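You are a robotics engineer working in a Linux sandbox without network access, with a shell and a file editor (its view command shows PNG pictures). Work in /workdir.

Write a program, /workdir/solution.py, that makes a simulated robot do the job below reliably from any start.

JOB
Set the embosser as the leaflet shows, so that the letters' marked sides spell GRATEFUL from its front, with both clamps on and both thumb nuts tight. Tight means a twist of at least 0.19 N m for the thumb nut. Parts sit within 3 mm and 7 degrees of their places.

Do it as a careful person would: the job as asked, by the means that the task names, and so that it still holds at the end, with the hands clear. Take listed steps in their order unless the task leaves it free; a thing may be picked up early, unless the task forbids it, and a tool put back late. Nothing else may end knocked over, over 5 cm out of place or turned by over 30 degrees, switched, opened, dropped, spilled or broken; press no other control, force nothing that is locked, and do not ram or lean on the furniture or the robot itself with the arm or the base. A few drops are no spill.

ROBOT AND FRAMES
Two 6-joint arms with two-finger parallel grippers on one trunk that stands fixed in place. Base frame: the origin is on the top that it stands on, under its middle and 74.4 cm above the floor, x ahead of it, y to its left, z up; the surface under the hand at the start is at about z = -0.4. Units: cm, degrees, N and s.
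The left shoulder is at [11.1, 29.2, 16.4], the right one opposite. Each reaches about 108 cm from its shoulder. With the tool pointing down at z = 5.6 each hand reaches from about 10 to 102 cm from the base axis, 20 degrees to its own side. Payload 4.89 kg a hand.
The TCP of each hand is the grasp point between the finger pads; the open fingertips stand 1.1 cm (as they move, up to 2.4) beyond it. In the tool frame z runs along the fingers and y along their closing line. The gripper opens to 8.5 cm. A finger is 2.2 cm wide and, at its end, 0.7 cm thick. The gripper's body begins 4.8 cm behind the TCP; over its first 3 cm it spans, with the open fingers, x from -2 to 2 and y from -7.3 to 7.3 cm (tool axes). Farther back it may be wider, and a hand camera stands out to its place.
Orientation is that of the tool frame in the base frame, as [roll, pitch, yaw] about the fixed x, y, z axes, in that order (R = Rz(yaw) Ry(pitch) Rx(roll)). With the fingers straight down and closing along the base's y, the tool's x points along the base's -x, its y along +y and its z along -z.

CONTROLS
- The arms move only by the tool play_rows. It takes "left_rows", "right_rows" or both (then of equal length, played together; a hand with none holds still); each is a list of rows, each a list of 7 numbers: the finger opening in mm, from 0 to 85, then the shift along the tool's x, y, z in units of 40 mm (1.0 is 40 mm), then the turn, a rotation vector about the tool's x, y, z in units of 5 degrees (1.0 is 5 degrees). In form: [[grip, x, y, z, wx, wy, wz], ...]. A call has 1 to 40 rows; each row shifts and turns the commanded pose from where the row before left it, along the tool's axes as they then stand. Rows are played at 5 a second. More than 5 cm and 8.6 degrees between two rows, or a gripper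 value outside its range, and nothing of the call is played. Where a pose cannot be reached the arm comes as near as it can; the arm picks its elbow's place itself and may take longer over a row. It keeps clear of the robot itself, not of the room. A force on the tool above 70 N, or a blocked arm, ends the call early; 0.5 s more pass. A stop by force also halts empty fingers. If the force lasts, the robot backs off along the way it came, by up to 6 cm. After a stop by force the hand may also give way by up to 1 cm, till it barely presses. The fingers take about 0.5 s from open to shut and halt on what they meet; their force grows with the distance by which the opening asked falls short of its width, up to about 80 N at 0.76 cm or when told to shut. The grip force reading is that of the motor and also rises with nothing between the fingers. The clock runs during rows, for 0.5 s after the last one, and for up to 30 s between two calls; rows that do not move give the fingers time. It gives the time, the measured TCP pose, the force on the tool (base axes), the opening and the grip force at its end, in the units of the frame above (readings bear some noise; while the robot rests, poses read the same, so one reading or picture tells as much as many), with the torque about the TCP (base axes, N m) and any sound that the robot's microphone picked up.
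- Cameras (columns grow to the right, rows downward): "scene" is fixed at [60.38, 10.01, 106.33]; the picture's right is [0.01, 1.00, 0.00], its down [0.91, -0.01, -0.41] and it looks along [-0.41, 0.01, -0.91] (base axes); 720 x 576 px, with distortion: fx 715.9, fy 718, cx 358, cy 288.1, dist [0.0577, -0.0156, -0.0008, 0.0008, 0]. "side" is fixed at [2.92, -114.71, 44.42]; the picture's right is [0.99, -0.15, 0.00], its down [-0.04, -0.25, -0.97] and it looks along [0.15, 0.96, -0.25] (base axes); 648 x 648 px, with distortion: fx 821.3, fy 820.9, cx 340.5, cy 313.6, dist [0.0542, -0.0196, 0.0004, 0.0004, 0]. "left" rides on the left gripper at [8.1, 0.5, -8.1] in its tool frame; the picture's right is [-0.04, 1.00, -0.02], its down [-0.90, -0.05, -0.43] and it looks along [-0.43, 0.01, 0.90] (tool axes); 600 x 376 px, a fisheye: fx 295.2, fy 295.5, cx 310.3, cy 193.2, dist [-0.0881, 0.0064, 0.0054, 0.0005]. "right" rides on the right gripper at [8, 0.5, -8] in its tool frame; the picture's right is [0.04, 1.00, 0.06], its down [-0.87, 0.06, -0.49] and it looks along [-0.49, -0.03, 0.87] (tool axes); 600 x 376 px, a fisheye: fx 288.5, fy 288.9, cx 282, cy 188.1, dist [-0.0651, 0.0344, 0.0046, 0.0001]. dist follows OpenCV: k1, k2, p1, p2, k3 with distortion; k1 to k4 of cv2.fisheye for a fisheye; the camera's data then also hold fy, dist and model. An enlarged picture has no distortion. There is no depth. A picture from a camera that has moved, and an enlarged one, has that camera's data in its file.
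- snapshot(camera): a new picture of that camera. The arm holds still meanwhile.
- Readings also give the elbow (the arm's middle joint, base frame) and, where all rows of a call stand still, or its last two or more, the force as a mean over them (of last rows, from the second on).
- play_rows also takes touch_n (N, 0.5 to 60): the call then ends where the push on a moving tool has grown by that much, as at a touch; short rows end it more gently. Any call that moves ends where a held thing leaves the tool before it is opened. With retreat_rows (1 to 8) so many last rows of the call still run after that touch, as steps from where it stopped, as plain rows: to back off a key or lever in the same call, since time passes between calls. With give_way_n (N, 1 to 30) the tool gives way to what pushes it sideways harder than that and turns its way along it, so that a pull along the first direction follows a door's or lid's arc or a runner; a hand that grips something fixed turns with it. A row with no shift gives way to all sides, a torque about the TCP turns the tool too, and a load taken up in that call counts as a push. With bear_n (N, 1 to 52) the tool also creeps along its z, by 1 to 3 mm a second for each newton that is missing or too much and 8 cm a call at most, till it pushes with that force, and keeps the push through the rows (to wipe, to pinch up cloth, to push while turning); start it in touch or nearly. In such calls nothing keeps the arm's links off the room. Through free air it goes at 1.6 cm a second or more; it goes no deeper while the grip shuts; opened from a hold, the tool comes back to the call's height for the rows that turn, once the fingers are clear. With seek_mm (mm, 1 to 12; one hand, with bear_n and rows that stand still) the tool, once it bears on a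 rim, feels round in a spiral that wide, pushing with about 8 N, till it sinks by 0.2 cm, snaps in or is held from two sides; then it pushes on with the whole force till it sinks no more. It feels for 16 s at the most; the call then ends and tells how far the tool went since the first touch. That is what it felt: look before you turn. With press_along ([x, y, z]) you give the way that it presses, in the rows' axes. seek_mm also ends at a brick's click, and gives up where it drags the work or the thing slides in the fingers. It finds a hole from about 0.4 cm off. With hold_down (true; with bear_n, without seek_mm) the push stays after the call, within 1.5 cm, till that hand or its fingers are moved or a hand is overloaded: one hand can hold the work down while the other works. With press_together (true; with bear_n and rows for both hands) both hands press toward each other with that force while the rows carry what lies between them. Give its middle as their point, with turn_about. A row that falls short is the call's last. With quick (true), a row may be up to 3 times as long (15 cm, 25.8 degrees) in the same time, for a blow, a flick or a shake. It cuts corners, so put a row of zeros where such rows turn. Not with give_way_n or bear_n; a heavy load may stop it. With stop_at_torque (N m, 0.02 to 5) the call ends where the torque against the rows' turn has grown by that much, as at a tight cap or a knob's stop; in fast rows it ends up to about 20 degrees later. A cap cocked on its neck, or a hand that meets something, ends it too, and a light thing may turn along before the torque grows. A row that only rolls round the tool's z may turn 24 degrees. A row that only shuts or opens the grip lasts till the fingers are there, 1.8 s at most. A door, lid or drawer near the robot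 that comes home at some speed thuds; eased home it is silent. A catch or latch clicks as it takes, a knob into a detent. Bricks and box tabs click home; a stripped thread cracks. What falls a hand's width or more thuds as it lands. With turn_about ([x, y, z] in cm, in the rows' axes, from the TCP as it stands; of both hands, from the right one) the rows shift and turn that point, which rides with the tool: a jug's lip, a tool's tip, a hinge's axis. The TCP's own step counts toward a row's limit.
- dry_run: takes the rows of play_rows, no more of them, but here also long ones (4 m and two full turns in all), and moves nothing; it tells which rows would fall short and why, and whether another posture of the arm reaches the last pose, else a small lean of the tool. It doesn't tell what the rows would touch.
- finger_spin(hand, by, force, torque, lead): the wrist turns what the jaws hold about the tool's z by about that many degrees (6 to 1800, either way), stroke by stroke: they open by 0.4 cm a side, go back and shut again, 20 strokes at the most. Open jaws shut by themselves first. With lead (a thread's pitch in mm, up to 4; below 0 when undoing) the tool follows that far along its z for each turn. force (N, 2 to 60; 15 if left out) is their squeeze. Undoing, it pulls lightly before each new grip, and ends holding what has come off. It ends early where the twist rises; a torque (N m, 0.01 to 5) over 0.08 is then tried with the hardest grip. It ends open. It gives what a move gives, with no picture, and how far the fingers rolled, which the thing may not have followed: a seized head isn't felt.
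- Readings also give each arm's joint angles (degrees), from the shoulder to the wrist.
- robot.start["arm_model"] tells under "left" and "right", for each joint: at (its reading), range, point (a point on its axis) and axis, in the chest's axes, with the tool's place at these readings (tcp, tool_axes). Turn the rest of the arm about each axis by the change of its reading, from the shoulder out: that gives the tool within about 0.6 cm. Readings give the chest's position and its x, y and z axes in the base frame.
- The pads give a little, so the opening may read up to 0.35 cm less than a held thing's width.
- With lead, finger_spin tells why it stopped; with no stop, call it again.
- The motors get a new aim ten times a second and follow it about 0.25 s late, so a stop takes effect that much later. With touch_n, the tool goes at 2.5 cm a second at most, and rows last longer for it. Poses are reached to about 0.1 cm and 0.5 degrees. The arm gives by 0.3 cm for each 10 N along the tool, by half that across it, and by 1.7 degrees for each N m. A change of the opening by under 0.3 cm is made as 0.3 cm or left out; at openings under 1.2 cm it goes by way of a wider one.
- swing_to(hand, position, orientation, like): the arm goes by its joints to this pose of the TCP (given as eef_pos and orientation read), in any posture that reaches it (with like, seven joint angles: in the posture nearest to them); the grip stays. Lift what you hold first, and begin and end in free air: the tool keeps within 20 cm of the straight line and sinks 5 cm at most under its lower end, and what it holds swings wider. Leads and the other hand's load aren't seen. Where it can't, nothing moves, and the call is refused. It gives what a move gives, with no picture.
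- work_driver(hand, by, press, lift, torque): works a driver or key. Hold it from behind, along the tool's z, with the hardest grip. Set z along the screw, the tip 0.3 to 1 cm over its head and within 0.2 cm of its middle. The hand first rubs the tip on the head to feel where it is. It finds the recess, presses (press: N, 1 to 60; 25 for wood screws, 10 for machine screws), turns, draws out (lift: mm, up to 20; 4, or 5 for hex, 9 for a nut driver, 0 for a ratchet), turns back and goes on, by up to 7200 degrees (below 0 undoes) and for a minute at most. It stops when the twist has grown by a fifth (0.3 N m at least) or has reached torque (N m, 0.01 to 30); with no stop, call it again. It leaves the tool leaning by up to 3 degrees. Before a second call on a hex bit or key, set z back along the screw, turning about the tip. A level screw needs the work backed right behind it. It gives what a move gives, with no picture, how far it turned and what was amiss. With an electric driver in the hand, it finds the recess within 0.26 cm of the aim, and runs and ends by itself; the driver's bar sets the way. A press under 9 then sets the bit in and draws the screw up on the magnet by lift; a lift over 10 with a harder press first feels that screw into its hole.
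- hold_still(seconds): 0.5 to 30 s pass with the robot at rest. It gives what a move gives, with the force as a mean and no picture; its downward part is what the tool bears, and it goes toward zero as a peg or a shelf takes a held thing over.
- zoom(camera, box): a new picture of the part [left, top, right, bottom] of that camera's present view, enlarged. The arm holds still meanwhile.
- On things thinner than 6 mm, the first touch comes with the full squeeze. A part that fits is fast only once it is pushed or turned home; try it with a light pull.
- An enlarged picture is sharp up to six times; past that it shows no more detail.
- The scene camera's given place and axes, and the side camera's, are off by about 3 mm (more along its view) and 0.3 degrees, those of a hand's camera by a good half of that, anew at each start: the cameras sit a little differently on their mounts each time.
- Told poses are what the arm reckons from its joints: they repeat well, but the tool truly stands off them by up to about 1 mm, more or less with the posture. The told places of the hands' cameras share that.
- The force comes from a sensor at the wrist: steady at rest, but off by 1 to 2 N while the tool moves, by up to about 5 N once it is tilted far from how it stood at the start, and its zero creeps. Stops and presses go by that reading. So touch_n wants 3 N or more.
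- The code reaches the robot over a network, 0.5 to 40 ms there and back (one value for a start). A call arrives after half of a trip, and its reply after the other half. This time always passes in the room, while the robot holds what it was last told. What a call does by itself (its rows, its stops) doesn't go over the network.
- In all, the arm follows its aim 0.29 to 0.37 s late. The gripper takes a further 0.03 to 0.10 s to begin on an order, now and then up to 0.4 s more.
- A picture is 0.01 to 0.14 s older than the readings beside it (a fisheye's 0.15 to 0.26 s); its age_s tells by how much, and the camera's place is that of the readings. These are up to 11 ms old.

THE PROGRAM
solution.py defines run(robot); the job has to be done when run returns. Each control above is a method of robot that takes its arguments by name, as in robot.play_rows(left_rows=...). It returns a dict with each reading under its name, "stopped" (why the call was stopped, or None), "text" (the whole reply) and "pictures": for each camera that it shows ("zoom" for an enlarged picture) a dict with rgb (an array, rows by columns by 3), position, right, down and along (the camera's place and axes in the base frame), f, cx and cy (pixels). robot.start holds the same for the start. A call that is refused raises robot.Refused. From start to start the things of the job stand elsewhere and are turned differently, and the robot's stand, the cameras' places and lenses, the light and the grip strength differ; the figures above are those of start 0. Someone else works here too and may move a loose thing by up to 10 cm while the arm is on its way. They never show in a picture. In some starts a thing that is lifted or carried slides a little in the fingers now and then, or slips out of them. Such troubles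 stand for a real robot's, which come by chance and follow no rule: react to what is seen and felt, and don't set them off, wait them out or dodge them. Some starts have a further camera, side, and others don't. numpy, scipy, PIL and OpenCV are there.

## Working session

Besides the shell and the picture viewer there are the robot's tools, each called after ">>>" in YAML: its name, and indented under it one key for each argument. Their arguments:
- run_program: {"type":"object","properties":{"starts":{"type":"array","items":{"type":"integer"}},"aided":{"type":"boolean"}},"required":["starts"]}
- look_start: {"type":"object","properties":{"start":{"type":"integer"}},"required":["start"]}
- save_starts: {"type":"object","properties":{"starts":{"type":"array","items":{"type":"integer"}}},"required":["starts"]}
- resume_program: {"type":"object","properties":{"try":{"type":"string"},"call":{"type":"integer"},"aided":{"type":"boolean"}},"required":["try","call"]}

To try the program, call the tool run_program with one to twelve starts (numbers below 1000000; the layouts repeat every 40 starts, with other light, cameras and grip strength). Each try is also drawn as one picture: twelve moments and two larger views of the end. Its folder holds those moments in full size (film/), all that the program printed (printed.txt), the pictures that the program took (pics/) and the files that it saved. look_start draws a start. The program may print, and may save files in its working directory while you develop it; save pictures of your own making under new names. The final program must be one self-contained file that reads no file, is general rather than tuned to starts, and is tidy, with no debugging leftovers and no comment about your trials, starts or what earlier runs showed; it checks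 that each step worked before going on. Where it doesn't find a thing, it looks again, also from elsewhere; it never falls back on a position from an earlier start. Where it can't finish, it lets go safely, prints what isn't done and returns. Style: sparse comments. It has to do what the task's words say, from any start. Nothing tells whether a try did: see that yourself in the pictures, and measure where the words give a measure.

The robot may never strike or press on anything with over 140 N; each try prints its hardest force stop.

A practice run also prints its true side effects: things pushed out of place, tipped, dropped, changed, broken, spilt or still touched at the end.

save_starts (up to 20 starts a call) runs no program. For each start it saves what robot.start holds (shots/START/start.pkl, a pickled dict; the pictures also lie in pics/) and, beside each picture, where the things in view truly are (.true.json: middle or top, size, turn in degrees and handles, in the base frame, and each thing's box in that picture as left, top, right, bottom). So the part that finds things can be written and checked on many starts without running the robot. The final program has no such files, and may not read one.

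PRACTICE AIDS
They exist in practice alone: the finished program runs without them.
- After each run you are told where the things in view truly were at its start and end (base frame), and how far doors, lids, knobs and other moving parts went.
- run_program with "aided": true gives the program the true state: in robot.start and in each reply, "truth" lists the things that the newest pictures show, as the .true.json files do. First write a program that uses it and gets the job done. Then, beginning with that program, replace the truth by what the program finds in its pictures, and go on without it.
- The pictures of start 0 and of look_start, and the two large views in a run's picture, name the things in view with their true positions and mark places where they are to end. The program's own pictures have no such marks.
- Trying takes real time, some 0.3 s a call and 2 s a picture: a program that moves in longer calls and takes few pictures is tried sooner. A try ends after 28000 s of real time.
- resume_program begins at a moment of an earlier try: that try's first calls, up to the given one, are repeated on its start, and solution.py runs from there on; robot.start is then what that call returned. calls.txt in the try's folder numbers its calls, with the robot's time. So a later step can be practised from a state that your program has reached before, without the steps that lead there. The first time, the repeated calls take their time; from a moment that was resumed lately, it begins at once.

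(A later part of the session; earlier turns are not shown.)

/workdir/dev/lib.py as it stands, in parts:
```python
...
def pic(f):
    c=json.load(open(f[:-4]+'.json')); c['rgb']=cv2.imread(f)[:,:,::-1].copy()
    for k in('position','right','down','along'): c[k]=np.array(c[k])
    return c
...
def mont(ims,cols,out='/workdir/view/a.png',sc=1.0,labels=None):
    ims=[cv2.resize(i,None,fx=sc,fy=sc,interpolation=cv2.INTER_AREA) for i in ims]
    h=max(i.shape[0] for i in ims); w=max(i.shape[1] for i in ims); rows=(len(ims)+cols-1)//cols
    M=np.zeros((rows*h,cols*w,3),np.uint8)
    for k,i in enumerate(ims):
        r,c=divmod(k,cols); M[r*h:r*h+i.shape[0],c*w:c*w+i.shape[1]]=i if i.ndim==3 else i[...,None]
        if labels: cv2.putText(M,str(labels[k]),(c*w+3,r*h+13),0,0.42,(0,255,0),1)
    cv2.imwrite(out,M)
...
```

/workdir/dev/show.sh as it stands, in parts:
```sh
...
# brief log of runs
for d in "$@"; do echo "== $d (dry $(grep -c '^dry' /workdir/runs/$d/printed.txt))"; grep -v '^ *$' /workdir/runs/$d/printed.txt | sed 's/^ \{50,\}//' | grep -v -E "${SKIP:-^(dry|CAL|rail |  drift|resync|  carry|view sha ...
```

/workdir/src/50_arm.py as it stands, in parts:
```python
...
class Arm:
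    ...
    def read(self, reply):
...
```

View /workdir/view/a.png

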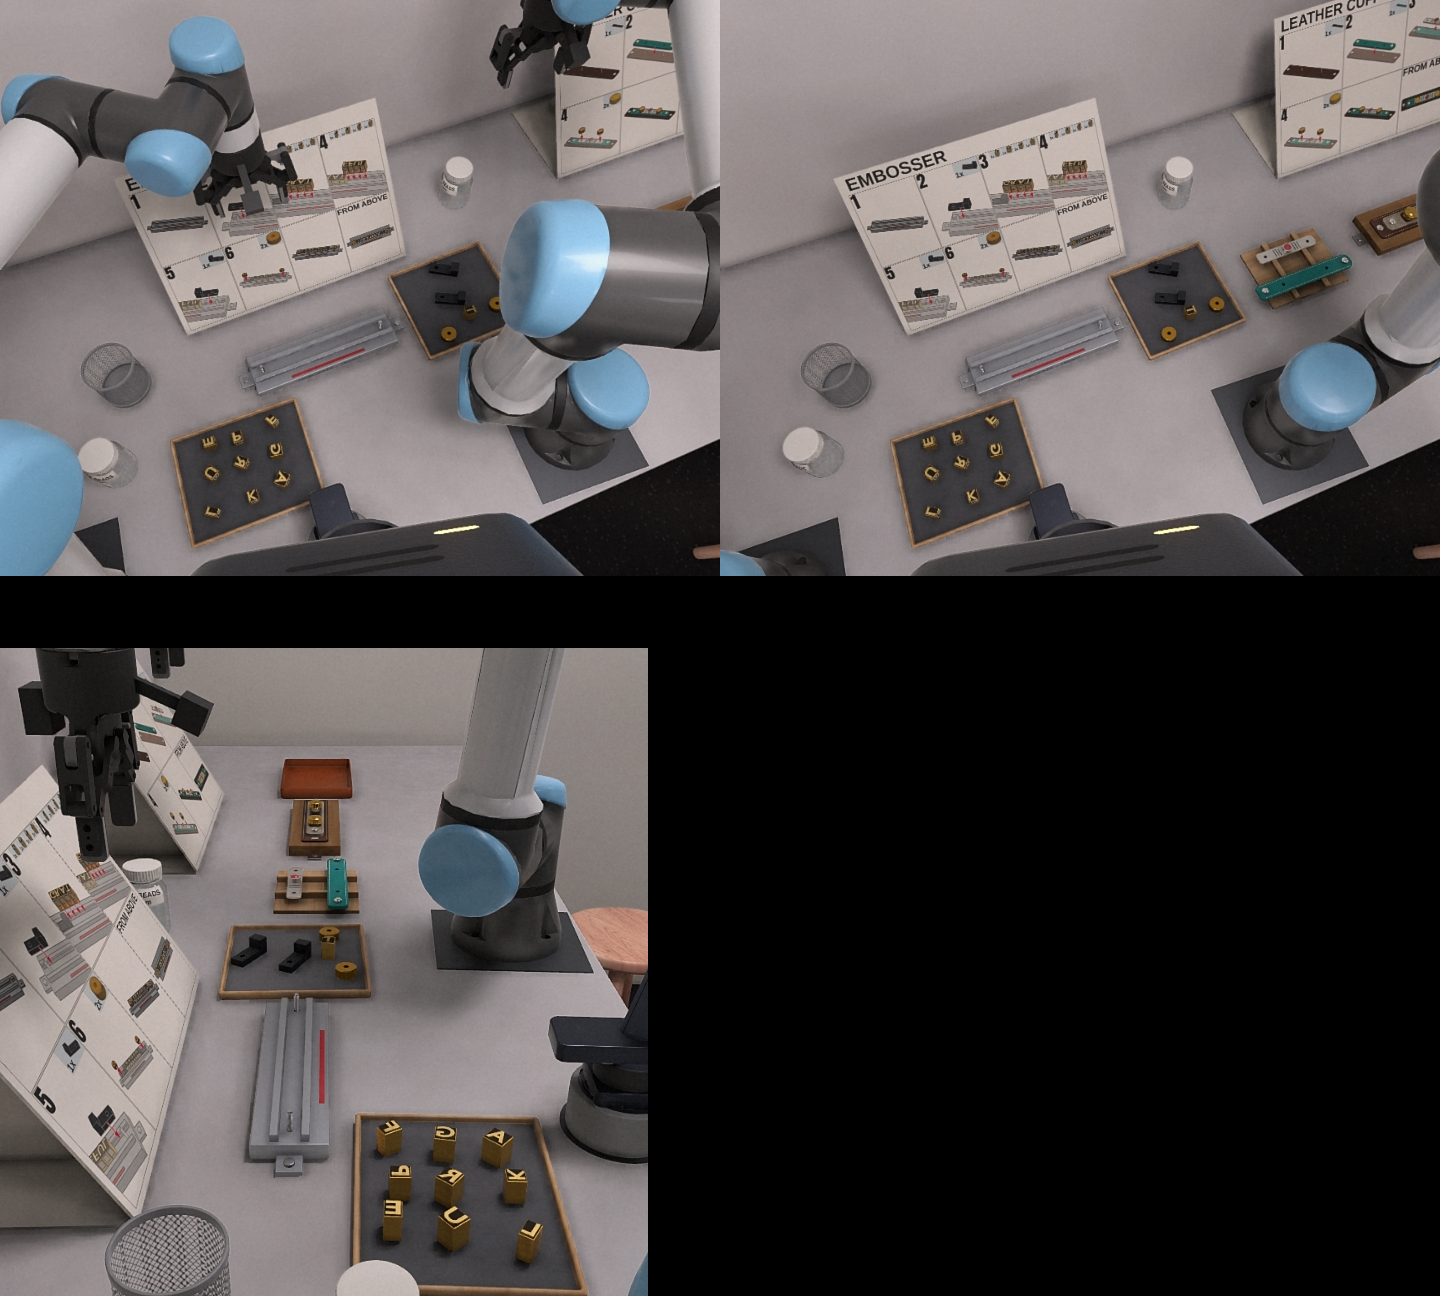

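```bash
cd /workdir && grep -n -m1 -B22 'finds no way' runs/028_start2/printed.txt | cut -c1-200 | tail -24; grep GAP runs/028_start2/printed.txt | cut -c1-420; echo; grep -E 'close|CAL' runs/028_start37/printed.txt | cut -c1-110 | head -32; echo; grep -E 'held|SEAT' runs/028_start37/printed.txt | cut -c1-130 | head -12; echo; grep -m1 -B8 'shifted too' runs/028_start12/printed.txt | cut -c1-170
```

```text
149-dry 33 left : row 1, 2, 3, 4, 5, 6, 7, 8, 9, 10, 11, 12, 13, 14, 15, 16, 17, 18, 19, 20, 21, 22, 23, 24, 25, 26, 27, 28, 29, 30, 31, 32, 
150-dry 20 left : row 1, 2, 3, 4, 5, 6, 7, 8, 9, 10, 11, 12, 13, 14, 15, 16, 17, 18, 19, 20 (row 1:  meet the robot's body; short by 1.4 cm a
151-dry 20 left : row 1, 2, 3, 4, 5, 6, 7, 8, 9, 10, 11, 12, 13, 14, 15, 16, 17, 18, 19, 20 (row 1:  meet the robot's body; short by 1.4 cm a
152-dry 20 left : row 1, 2, 3, 4, 5, 6, 7, 8, 9, 10, 11, 12, 13, 14, 15, 16, 17, 18, 19, 20 (row 1:  meet the robot's body; short by 1.4 cm a
153-dry 33 left : row 1, 2, 3, 4, 5, 6, 7, 8, 9, 10, 11, 12, 13, 14, 15, 16, 17, 18, 19, 20, 21, 22, 23, 24, 25, 26, 27, 28, 29, 30, 31, 32, 
154-dry 33 left : row 1, 2, 3, 4, 5, 6, 7, 8, 9 (row 1:  meet the robot's body; short by 0.7 cm and 0.0 degrees; another posture of the arm r
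155-dry 33 left : row 1, 2, 3, 4, 5, 6, 7, 8 (row 1:  meet the robot's body; short by 0.7 cm and 0.0 degrees; another posture of the arm reac
156-dry 24 left : row 1, 2, 3, 4, 5, 6, 7, 8, 9, 10, 11, 12, 13, 14, 15, 16, 17, 18, 19, 20, 21, 22, 23, 24 (row 1:  meet the robot's body; s
157-dry 24 left : row 1, 2, 3, 4, 5, 6, 7, 8, 9, 10, 11, 12, 13, 14, 15, 17, 18, 19, 20, 21, 22, 23, 24 (row 1:  meet the robot's body; short
158-dry 26 left : row 1, 2, 3, 4, 5, 6, 7, 8, 9, 10, 11, 12, 13, 19, 20, 21, 22 (row 1:  meet the robot's body; short by 1.4 cm and 0.0 degre
159-dry 26 left : row 1, 2, 3, 4, 5, 6, 7, 8, 9, 10, 11, 12, 13, 14, 15, 16, 17, 18, 19, 20, 21, 22, 23, 24, 25, 26 (row 1:  meet the robot's
160-dry 26 left : row 1, 2, 3, 4, 5, 6, 7, 8, 9, 10, 11, 12, 13, 14, 15, 16, 18, 19, 20, 21, 22, 23, 24, 25, 26 (row 1:  meet the robot's bod
161-dry 28 left : row 1, 2, 3, 4, 5, 6, 7, 8, 9, 10, 11, 12, 13, 14, 19, 20, 21 (row 1:  meet the robot's body; short by 1.2 cm and 0.0 degre
162-dry 19 left : row 1, 2, 3, 4 (row 1:  meet the robot's body; short by 0.9 cm and 0.0 degrees; another posture of the arm reaches the last
163-dry 21 left : row 1, 2, 3, 4 (row 1:  meet the robot's body; short by 0.9 cm and 0.0 degrees; another posture of the arm reaches the last
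164-dry 19 left : row 1, 2, 3, 4 (row 1:  meet the robot's body; short by 0.9 cm and 0.0 degrees; another posture of the arm reaches the last
165-dry 21 left : row 1, 2, 3, 4 (row 1:  meet the robot's body; short by 0.9 cm and 0.0 degrees; another posture of the arm reaches the last
166-dry 19 left : row 1, 2, 3, 4 (row 1:  meet the robot's body; short by 0.9 cm and 0.0 degrees; another posture of the arm reaches the last
167-dry 21 left : row 1, 2, 3, 4 (row 1:  meet the robot's body; short by 0.9 cm and 0.0 degrees; another posture of the arm reaches the last
168-dry 23 left : row 1, 2, 3, 4, 5 (row 1:  meet the robot's body; short by 0.9 cm and 0.0 degrees; another posture of the arm reaches the l
169-dry 23 left : row 1, 2, 3, 4, 5 (row 1:  meet the robot's body; short by 0.9 cm and 0.0 degrees; another posture of the arm reaches the l
170-dry 23 left : row 1, 2, 3, 4, 5 (row 1:  meet the robot's body; short by 0.9 cm and 0.0 degrees; another posture of the arm reaches the l
171:letter T: the left arm finds no way
GAP [10.41, -0.02, 24.0, -0.02, 0.01, 0.02] ['time: 210.5', "left hand out of reach, approached as far as the arm can: row 1 (row 1: the arm would meet the robot's body; short by 1.4 cm and 0.0 degrees)", "left joints allow a turn about the tool's z of: [10.0, 0.0]"]

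CAL left 0.973 [0.08, -0.24, 0.27] [-0.0, 0.0, 0.21]
CAL right 0.957 [-0.23, 0.21, -0.09] [-0.0, 0.0, 0.05]
  close clamp [-0.05, -0.03, -0.3, 0.0, 0.0, 0.01] z 0.134 0.685 0.945
  close clamp [-0.01, -0.01, -0.27, 0.0, 0.0, 0.03] z 0.16 0.638 0.951
  close clamp [-0.06, 0.04, -0.26, 0.0, 0.0, -0.02] z 0.167 0.695 0.948
  close clamp [-0.09, 0.03, -0.3, 0.0, 0.0, 0.04] z 0.127 0.679 0.968
  close clamp [-0.08, 0.02, -0.33, 0.0, 0.0, 0.04] z 0.098 0.681 0.968
  close clamp [-0.11, -0.0, -0.23, 0.0, 0.0, -0.09] z 0.196 0.686 0.94
  close clamp [0.01, -0.0, -0.26, 0.0, 0.0, -0.03] z 0.168 0.693 0.946
  close clamp [-0.09, -0.02, -0.31, 0.0, 0.0, -0.07] z 0.121 0.7 0.962
  close clamp [-0.04, -0.0, -0.25, 0.0, 0.0, -0.04] z 0.178 0.689 0.947
  close clamp [-0.07, 0.03, -0.28, 0.0, 0.0, 0.05] z 0.152 0.617 0.955
  close clamp [-0.04, -0.08, -0.25, 0.0, 0.0, 0.09] z 0.181 0.675 0.945
  close clamp [-0.07, 0.03, -0.27, 0.0, 0.0, -0.04] z 0.162 0.696 0.948
  close G [0.03, -0.03, -0.14, 0.0, 0.0, 1.32] z 0.291 0.962 0.952
  close R [-0.14, -0.06, -0.18, 0.0, 0.0, -0.1] z 0.249 0.914 0.969
  close A [-0.02, -0.08, -0.13, 0.0, 0.0, -0.27] z 0.298 0.97 0.962
  close T [-0.01, 0.06, -0.13, 0.0, 0.0, 0.03] z 0.297 0.96 0.954
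  close E [0.02, -0.01, 0.0, 0.0, -0.0, -0.33] z 0.472 0.812 0.941
  close F [-0.21, 0.07, -0.22, 0.0, 0.0, 0.37] z 0.206 0.911 0.957
  close U [-0.04, -0.04, -0.09, 0.0, 0.0, -0.25] z 0.339 0.947 0.965
  close L [-0.14, -0.03, -0.17, 0.0, 0.0, 0.37] z 0.26 0.901 0.967
  close clamp [0.19, 0.0, -0.18, 0.0, 0.0, 0.02] z 0.255 0.674 0.891
  close nut [-0.05, 0.09, -0.03, 0.0, 0.0, -0.0] z 0.397 0.913 0.983
  close nut [-0.04, 0.09, 0.02, 0.0, 0.0, 0.0] z 0.448 0.937 0.985

  held0 [0.04, 0.01, -0.06, -0.13, -2.56, 0.13] 0.603 [-0.31, -0.0, -0.38, 0.31, -1.39, -0.18] 0.84
  held [-0.31, -0.0, -0.38, 0.31, -1.39, -0.18] 0.84 0.932 1.72
SEAT left clamp [0.04, 0.0, 0.0, 0.01] 0.583 1.0 319.9
  held [-0.02, -0.06, 0.0, -0.01, 0.72, -0.07] 0.764 0.932 1.72
  held [-0.12, 0.03, 0.0, 0.3, -0.01, 0.13] 0.915 0.937 1.72
SEAT letter G [-0.06, -0.01, 0.0, -0.17] 0.914 0.952 351.8
  held [-0.03, 0.02, 0.0, 0.08, 0.92, -0.06] 0.846 0.947 1.72
  held [-0.06, 0.01, -0.0, -0.19, 0.11, 0.04] 0.862 0.953 1.72
SEAT letter R [-0.06, 0.01, 0.0, 0.11] 0.914 0.951 380.9
  held0 [0.1, 0.03, -0.0, 0.31, -1.04, -0.04] 0.683 [-0.23, 0.01, -0.43, 0.45, -2.89, 0.06] 0.726
  held [-0.23, 0.01, -0.43, 0.45, -2.89, 0.06] 0.726 0.908 1.72
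  held [0.2, 0.01, 0.0, -0.01, 3.38, 0.04] 0.91 0.956 1.72

stock [31.33, 24.19] L:0.90/0.65 clamp:0.84/0.74 clamp:0.89/0.70 nut:0.97/0.66 nut:0.97/0.79 | 
PLAN left clamp left [3.17, 0.0, 3.57] lean 0.0 0.0 open 0.9 cost 0.21 1.155 [27.46, 59.36, 0.77] [0.0, 0.0, 1.0]
  close clamp [-0.1, 0.12, -0.11, 0.0, 0.0, -0.02] z 0.323 0.812 0.849
  grip [31.24, 24.14, 0.73] 55.73 1.76 1.756 [0.1, 0.7, 0.2] 28.8
  carry top 4.5
  held0 [-0.02, 0.03, 0.05, 0.21, 2.13, 0.59] 0.692 [0.23, 0.03, -0.4, -0.38, -5.81, 0.16] 0.862
  held [0.23, 0.03, -0.4, -0.38, -5.81, 0.16] 0.862 0.73 1.76
  drift [0.11, 0.09, -0.0, 0.0, 0.0, 0.1] 0.688
left clamp: the part has shifted too far in the fingers
```

```bash
cd /workdir && grep -B7 -A2 GAP runs/028_start27/printed.txt | cut -c1-250; echo; grep -B5 -A3 GAP runs/028_start6/printed.txt | cut -c1-330; echo;  grep -B5 -A8 'not get tight' runs/028_start18/printed.txt | cut -c1-300; for s in 34 12 38 17 27 30 5 32 37; do echo $s $(grep -o '\[[01]\.[0-9]* 0\.[0-9]* s[a-z]* [0-9]*deg [0-9.]*N\]' runs/028_start$s/printed.txt | sed 's/deg//; s/0.62 0.4 //; s/0.35 0.1 stop/|/' | tr -d '[]'| tr '\n' ';'); done
```

```text
SEAT left thumb nut [0.0, -0.03, 0.64, 0.0] 0.885 1.0 464.2
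TURN left thumb nut right 11 0.0
  drift [0.07, 0.14, 0.09, 0.0, 0.0, -0.18] 0.618
............................[0.35 0.1 stop 13deg 15.5N] stopped in row 4 (right hand): the torque grew by the amount asked; the commanded pose is now the measured one
[0.62 0.4 stop 31deg 34.5N] [0.62 0.4 stop 5deg 38.5N] [0.62 0.4 stop 9deg 37.4N] resync [0.01, -0.03, -0.04, 0.0, -0.0, -0.26]
  drift [0.09, 0.14, 0.14, 0.0, 0.0, -0.17] 0.572
SEAT left thumb nut [-0.1, -0.01, -0.18, -0.0] 0.872 1.0 742.0
GAP [1.38, 1.67, 0.11, -0.04, 0.0, -0.24] ['time: 756.0', "right joints allow a turn about the tool's z of: [170.0, -170.0]"]
right thumb nut: the right arm did not get there: it fell short
resync [0.07, 0.14, -0.2, -0.02, -0.04, 0.01]

dry 29 right : row 6, 7, 8, 9, 10, 11, 12, 13, 14, 15, 16, 17, 18, 19, 20, 21, 22, 23, 24, 25, 26, 27, 28, 29 (row 6:  meet the other arm
TURN left thumb nut right 6 24.0
dry 34 right : row 6, 7, 8, 9, 10, 11, 12, 13, 14, 15, 16, 17, 18, 19, 20, 21, 22, 23, 24, 25, 26, 27, 28, 29, 30, 31, 32, 33, 34 (row 6:
dry 34 right : row 6, 7, 8, 9, 10, 11, 12, 13, 14, 15, 16, 17, 18, 19, 20, 21, 22, 23, 24, 25, 26, 27, 28, 29, 30, 31, 32, 33, 34 (row 6:
  drift [0.0, 0.05, -0.04, 0.0, 0.0, -0.06] 0.68
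..........................GAP [0.65, 0.01, -0.46, 0.19, -0.04, -0.02] ['time: 1226.3', "right joints allow a turn about the tool's z of: [240.0, -100.0]"]
.......................GAP [0.67, 0.41, -0.16, -0.14, 0.02, 0.05] ['time: 1382.9', "right joints allow a turn about the tool's z of: [240.0, -100.0]"]
..................[0.35 0.1 stop 36deg 20.4N] stopped in row 5 (right hand): the torque grew by the amount asked; the commanded pose is now the measured one
[0.62 0.4 stop 21deg 33.2N] GAP [0.51, 0.0, -0.58, 0.21, -0.0, -0.17] ['time: 1515.0', "right joints allow a turn about the tool's z of: [240.0, -100.0]"]
STOP stopped in row 6 (right hand): the held thing left the tool; the commanded pose is now the measured one [0.1, -0.18, -0.79, -0.08, 0.24, 0.04] [23.53, 49.92, 5.66] ['time: 1517.1']
[0.62 0.4 stop 24deg 0.0N] GAP [0.16, -0.2, -0.72, -0.09, 0.24, 0.03] ['time: 1518.5', "right joints allow a turn about the tool's z of: [220.0, -130.0]"]
[0.62 0.4 stop 3deg 45.1N] [1.0 0.4 stop 30deg 52.1N] resync [-0.03, 0.01, -0.0, -0.01, -0.1, -0.24]
  drift [-0.03, 0.08, -0.03, 0.0, 0.0, -0.08] 0.835
SEAT left thumb nut [-0.04, -0.01, -0.14, 0.0] 0.912 1.0 1531.1
--
  drift [0.05, 0.1, -0.03, 0.0, 0.0, -0.05] 0.673
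.......................[0.35 0.1 stop 12deg 21.7N] stopped in row 4 (right hand): the torque grew by the amount asked; the commanded pose is now the measured one
[0.62 0.4 stop 16deg 45.7N] [0.62 0.4 stop 8deg 44.7N] [0.62 0.4 stop 1deg 44.6N] resync [-0.05, -0.01, 0.03, -0.02, -0.04, -0.26]
  drift [0.01, 0.09, -0.0, 0.0, 0.0, -0.06] 0.68
SEAT right thumb nut [0.04, 0.02, -0.05, 0.0] 0.832 1.0 1798.5
GAP [1.44, 1.4, -0.12, -0.0, -0.04, -0.18] ['time: 1812.9', "right joints allow a turn about the tool's z of: [170.0, -170.0]"]
embosser: the right arm did not get there: it fell short
  drift [0.05, -0.0, -0.02, 0.0, 0.0, 0.06] 0.663
SEAT left clamp [0.08, -0.01, 0.0, 0.25] 0.805 1.0 1823.4

.............[0.35 0.1 stop 79deg 16.3N] stopped in row 10 (right hand): the torque grew by the amount asked; the commanded pose is now the measured one
[0.62 0.4 slip 80deg 37.1N] [0.62 0.4 slip 80deg 36.7N] [0.62 0.4 slip 80deg 36.9N] [1.0 0.4 slip 80deg 50.8N] [1.0 0.4 slip 80deg 51.6N] [1.0 0.4 slip 80deg 52.6N] [1.0 0.35 slip 80deg 51.6N] [1.0 0.35 slip 80deg 51.8N] [1.0 0.35 slip 80deg 50.8N] [1.0 0.3 slip 80deg 50.8N] [1.0 0.3 slip 80deg 51.1
[1.0 0.26 slip 80deg 49.5N] [1.0 0.26 slip 80deg 54.3N] [1.0 0.23 slip 80deg 53.9N] [1.0 0.23 slip 80deg 53.3N] [1.0 0.23 slip 80deg 53.6N] resync [0.52, 0.2, -0.07, 0.0, 0.08, 0.01]
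  drift [-0.04, -0.11, 0.0, 0.0, 0.0, 0.14] 0.638
SEAT right thumb nut [0.02, -0.01, 0.18, -0.0] 0.923 1.0 1200.3
right thumb nut: the nut did not get tight
resync [0.53, 0.15, -0.82, -0.02, -0.1, -0.04]
resync [0.11, 0.32, 0.28, 0.02, 0.08, -0.07]
  drift [0.0, -0.02, -0.04, 0.0, 0.0, 0.11] 0.654
SEAT left clamp [0.02, -0.05, 0.0, 0.4] 0.769 1.0 1222.8
  drift [0.0, -0.01, -0.04, 0.0, 0.0, 0.11] 0.653
SEAT letter G [-0.12, -0.02, 0.0, -0.55] 0.797 0.946 1222.8
  drift [0.01, -0.02, -0.03, 0.0, 0.0, 0.11] 0.653
SEAT left thumb nut [-0.02, -0.0, -0.12, -0.0] 0.83 1.0 1222.8
34 | 37 27.6N;stop 9 52.7N;stop 12 50.8N;stop 12 51.0N;| 4 25.2N;stop 14 52.8N;stop 18 49.9N;stop 18 50.0N;
12 | 30 20.8N;slip 80 26.0N;slip 80 26.8N;slip 80 26.0N;1.0 0.4 stop 3 35.5N;1.0 0.4 stop 6 38.0N;1.0 0.4 stop 7 38.6N;| 19 17.8N;slip 80 26.2N;slip 80 26.3N;slip 80 26.5N;1.0 0.4 stop 10 35.6N;1.0 0.4 stop 10 37.6N;1.0 0.4 stop 11 38.2N;
38 | 66 16.2N;slip 80 19.3N;slip 80 21.2N;slip 80 19.1N;1.0 0.4 slip 80 26.9N;1.0 0.4 slip 80 27.9N;1.0 0.4 slip 80 27.8N;1.0 0.35 slip 80 27.4N;1.0 0.35 slip 80 27.6N;1.0 0.35 stop 77 27.0N;1.0 0.3 stop 15 27.2N;1.0 0.3 stop 14 27.6N;| 55 18.1N;slip 80 20.4N;slip 80 19.2N;slip 80 20.3N;1.0 0.4 slip 80 27.4N;1.0 0.4 slip 80 27.0N;1.0 0.4 slip 80 27.8N;1.0 0.35 stop 66 27.9N;1.0 0.35 stop 36 27.6N;1.0 0.35 stop 35 27.6N;
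17 | 31 29.5N;stop 17 53.0N;stop 22 52.5N;stop 22 52.2N;| 9 26.4N;stop 18 50.5N;stop 23 51.2N;stop 27 53.2N;
27 | 13 15.5N;stop 31 34.5N;stop 5 38.5N;stop 9 37.4N;| 12 16.5N;stop 18 34.4N;stop 22 36.0N;stop 4 41.6N;
30 | 56 21.2N;stop 17 37.5N;stop 12 35.7N;stop 8 32.2N;| 49 21.9N;stop 12 34.5N;stop 0 38.9N;stop 14 31.7N;
5 | 6 16.5N;stop 10 24.6N;stop 1 24.1N;stop 7 25.6N;| 74 17.0N;stop 13 26.2N;stop 2 26.5N;stop 1 26.2N;
32 | 19 37.7N;stop 9 84.1N;stop 2 66.4N;stop 1 67.9N;| 24 37.3N;stop 4 82.1N;stop 1 67.5N;stop 3 66.9N;
37 | 61 17.4N;stop 14 29.1N;stop 14 35.7N;stop 16 35.5N;| 59 16.4N;stop 51 34.8N;slip 80 34.9N;stop 21 36.2N;1.0 0.4 stop 22 42.3N;
```

```bash
cd /workdir && for d in runs/02[78]_*; do awk -v d=${d#*start} '/^PLAN/{n=$2" "$3} /held0/{h=$0} /^  down/{if(h!="")print d, n, h, "DOWN", $2,$3,$4; h=""} /shifted too/{print d,n,h,"SHIFTED"; h=""}' $d/printed.txt; done | sed 's/  */ /g; s/,//g' | cut -c1-170; echo; grep -h -B1 'no longer' runs/02[78]_start{3,7,6,34,27,32}/printed.txt 2>/dev/null | grep close; python3 - <<'E'
import glob,re,numpy as np,collections
D=collections.defaultdict(list)
for f in glob.glob('/workdir/runs/02[78]_*/printed.txt'):
    L=open(f).read().split('\n')
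    for i,l in enumerate(L):
        m=re.match(r'  close (\w+) .* z (\S+) (\S+) (\S+)',l)
        if m and 'no longer' not in L[i+1]: D[m[1] if len(m[1])>1 else 'letter'].append([float(m[2]),float(m[3]),float(m[4]) if m[4]!='None' else np.nan])
        m=re.match(r'SEAT (.*?) \[(.*)\] (\S+) (\S+)',l)
        if m: D['seat '+('letter' if 'letter' in m[1] else m[1].split()[-1])].append([*map(float,m[2].split(',')),float(m[3]),float(m[4])])
for k,v in D.items(): print(k,len(v),'\n',np.round(np.nanpercentile(v,[0,10,50,90,100],axis=0),2).T.tolist())
E
```

```text
3 left clamp held0 [-0.32 -0.01 0.02 -0.4 0.65 -0.94] 0.456 [-0.7 -0.03 0.91 -0.09 21.59 -0.23] 0.757 DOWN [-0.05 -0.04 -0.38]
3 letter R held0 [-0.08 -0.01 0.0 -0.13 0.69 0.4] 0.702 [-0.0 -0.02 0.13 -0.09 1.2 0.19] 0.884 DOWN [0.37 -0.01 0.09]
3 right clamp held0 [0.2 0.04 -0.05 -0.02 -2.13 0.21] 0.74 [-0.14 0.01 -0.38 -0.14 -0.93 -0.23] 0.84 DOWN [0.13 -0.0 0.91]
7 left clamp held0 [0.01 -0.01 -0.05 -0.02 -1.79 -0.52] 0.71 [-0.19 0.01 -0.24 0.25 -1.58 -0.17] 0.792 DOWN [-0.01 0.01 -0.07]
12 left clamp held0 [-0.02 0.03 0.05 0.21 2.13 0.59] 0.692 [0.23 0.03 -0.4 -0.38 -5.81 0.16] 0.862 SHIFTED
12 left clamp held0 [-0.04 0.02 0.05 -0.43 1.97 0.07] 0.684 [0.16 0.01 -0.36 -0.63 -5.12 0.12] 0.84 SHIFTED
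12 left clamp held0 [0.0 0.05 -0.06 -0.6 -2.71 -0.09] 0.6 [0.25 0.02 -0.48 -0.61 -6.64 0.03] 0.869 SHIFTED
12 letter G held0 [0.27 -0.03 -0.0 -0.45 0.69 -0.04] 0.572 [0.01 0.01 -0.45 0.24 -1.07 0.02] 0.909 DOWN [0.3 -0.01 -0.02]
12 right clamp held0 [0.13 -0.03 -0.1 -0.36 -4.25 -0.19] 0.581 [-0.24 -0.03 -0.44 0.24 -3.99 -0.45] 0.887 DOWN [0.02 0.02 1.81]
12 left thumb held0 [-0.31 0.04 0.0 -0.07 2.34 0.01] 0.644 [0.02 0.03 -0.35 0.22 -0.39 0.0] 0.887 DOWN [-0.03 -0.01 0.51]
17 left clamp held0 [0.06 -0.02 -0.05 -0.79 -2.05 0.2] 0.703 [-0.17 -0.02 -0.26 -0.86 -1.23 0.05] 0.824 DOWN [-0.02 0.03 -0.16]
30 right clamp held0 [-0.04 -0.03 0.01 0.1 0.4 -0.32] 0.718 [0.06 -0.01 -0.29 0.51 -2.84 -0.11] 0.821 DOWN [0.01 0.02 -0.07]
34 left clamp held0 [-0.18 -0.06 0.07 -0.21 2.99 0.73] 0.623 [0.03 -0.03 -0.28 -0.5 -1.04 -0.33] 0.814 DOWN [-0.07 0.07 -0.03]
34 letter U held0 [-0.35 -0.01 0.0 0.53 1.11 -0.21] 0.611 [0.05 -0.04 -0.34 0.2 -1.96 0.19] 0.87 DOWN [0.38 0.06 -0.09]
34 letter L held0 [-0.02 -0.01 0.0 0.09 0.73 0.02] 0.676 [0.97 -0.02 0.13 0.04 -19.22 0.1] 0.688 DOWN [0.29 0.01 -0.02]
37 left clamp held0 [0.04 0.01 -0.06 -0.13 -2.56 0.13] 0.603 [-0.31 -0.0 -0.38 0.31 -1.39 -0.18] 0.84 DOWN [-0.05 0.02 1.74]
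37 letter A held0 [0.1 0.03 -0.0 0.31 -1.04 -0.04] 0.683 [-0.23 0.01 -0.43 0.45 -2.89 0.06] 0.726 DOWN [0.34 0.01 -0.3]
38 left clamp held0 [-0.16 0.01 0.09 -0.06 3.41 -0.29] 0.636 [0.05 -0.01 -0.35 0.08 -4.46 -0.14] 0.876 DOWN [0.05 0.03 -0.06]
38 letter G held0 [-0.33 -0.04 -0.0 0.36 0.83 0.76] 0.636 [0.06 -0.06 -0.33 -0.51 -2.4 -0.11] 0.842 DOWN [0.33 0.02 -0.05]
38 letter R held0 [-0.02 0.08 0.0 0.22 0.62 -0.14] 0.718 [0.01 0.09 0.06 0.4 0.89 -0.17] 0.732 DOWN [0.34 -0.01 0.05]
38 letter E held0 [-0.07 0.04 0.0 0.36 0.94 -0.56] 0.718 [-0.08 0.04 -0.06 0.16 -1.75 -0.14] 0.732 DOWN [0.34 0.06 -0.02]
5 left clamp held0 [0.21 -0.03 -0.05 0.17 -2.02 -1.1] 0.758 [0.08 -0.03 -0.17 0.2 -1.53 -0.94] 0.771 DOWN [-0.01 0.01 0.02]
5 letter A held0 [0.11 -0.13 0.0 -0.19 -0.4 -0.08] 0.77 [-0.04 -0.11 -0.12 0.01 0.77 -0.04] 0.767 DOWN [0.27 -0.02 0.08]
6 letter A held0 [0.0 -0.06 0.0 0.0 1.22 -0.13] 0.705 [-0.22 -0.08 -0.4 0.12 -2.59 0.26] 0.789 DOWN [0.35 0.01 -0.29]
6 right clamp held0 [0.15 -0.02 0.01 0.2 0.48 -0.15] 0.677 [-0.12 -0.0 -0.25 0.28 -1.01 0.4] 0.869 DOWN [0.07 0.07 1.66]

  close R [0.28, -0.08, -0.08, 0.0, 0.0, 0.29] z 0.347 0.078 -0.022
  close F [-0.51, 0.09, 0.06, 0.0, 0.0, -0.12] z 0.487 0.032 -0.353
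  close F [-0.46, 0.06, 0.01, 0.0, 0.0, -0.18] z 0.442 0.076 0.274
  close U [-0.25, -0.19, -0.01, 0.0, 0.0, -0.1] z 0.416 0.044 0.107
clamp 31 
 [[-0.07, 0.08, 0.29, 0.38, 0.56], [0.67, 0.7, 0.79, 0.85, 0.86], [0.59, 0.78, 0.9, 0.95, 0.96]]
seat clamp 55 
 [[-0.11, -0.05, 0.03, 0.14, 0.19], [-0.07, -0.04, 0.0, 0.04, 0.07], [0.0, 0.0, 0.0, 0.0, 0.0], [-1.36, -0.66, 0.07, 0.49, 1.3], [0.58, 0.7, 0.76, 0.86, 0.89], [1.0, 1.0, 1.0, 1.0, 1.0]]
letter 113 
 [[-0.18, 0.29, 0.37, 0.46, 0.51], [0.81, 0.89, 0.96, 0.98, 0.99], [0.89, 0.92, 0.94, 0.96, 0.97]]
seat letter 219 
 [[-0.24, -0.14, -0.07, 0.01, 0.17], [-0.04, -0.03, 0.01, 0.05, 0.07], [0.0, 0.0, 0.0, 0.0, 0.0], [-2.53, -0.45, -0.01, 0.5, 1.38], [0.65, 0.76, 0.85, 0.93, 0.99], [0.76, 0.92, 0.95, 0.97, 0.98]]
nut 27 
 [[0.4, 0.43, 0.49, 0.54, 0.59], [0.88, 0.9, 0.92, 0.94, 0.96], [0.86, 0.92, 0.98, 0.99, 0.99]]
seat nut 81 
 [[-0.1, -0.04, 0.0, 0.04, 0.06], [-0.03, -0.01, 0.0, 0.02, 0.03], [-0.19, -0.16, -0.07, 0.61, 0.73], [0.0, 0.0, 0.0, 0.0, 0.0], [0.69, 0.75, 0.84, 0.92, 0.97], [1.0, 1.0, 1.0, 1.0, 1.0]]
```

```bash
cd /workdir && python3 -c "
exec(open('dev/lib.py').read())
fs=[(s,f) for s in range(40) for f in glob.glob(f'shots/{s}/pics/*side.png')]
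print(len(fs))
mont([cv2.resize(cv2.imread(f),(300,300)) for s,f in fs][:20],5,labels=[s for s,f in fs])
print([(s,np.round(pic(glob.glob(f'shots/{s}/pics/*scene.png')[0])['position']).astype(int).tolist()) for s in range(40)])
"
```

```text
40
[(0, [60, 10, 106]), (1, [49, -7, 107]), (2, [44, 57, 108]), (3, [11, 30, 105]), (4, [10, -8, 104]), (5, [44, 27, 116]), (6, [36, 83, 140]), (7, [-6, 4, 102]), (8, [14, 14, 111]), (9, [17, 38, 101]), (10, [9, 34, 101]), (11, [25, 12, 109]), (12, [38, 24, 143]), (13, [-4, 7, 131]), (14, [10, 9, 100]), (15, [-9, 0, 85]), (16, [38, -44, 141]), (17, [-10, 0, 84]), (18, [36, 19, 114]), (19, [55, -13, 113]), (20, [-1, 6, 100]), (21, [3, 13, 106]), (22, [59, -26, 145]), (23, [0, -5, 112]), (24, [6, -14, 107]), (25, [2, 0, 107]), (26, [0, 3, 104]), (27, [-7, 2, 105]), (28, [9, 14, 107]), (29, [2, 9, 102]), (30, [-11, -1, 104]), (31, [2, -20, 101]), (32, [-4, -5, 106]), (33, [6, 26, 103]), (34, [-10, 4, 85]), (35, [56, 7, 141]), (36, [3, 0, 102]), (37, [-4, 4, 100]), (38, [48, 32, 145]), (39, [56, 5, 110])]
```

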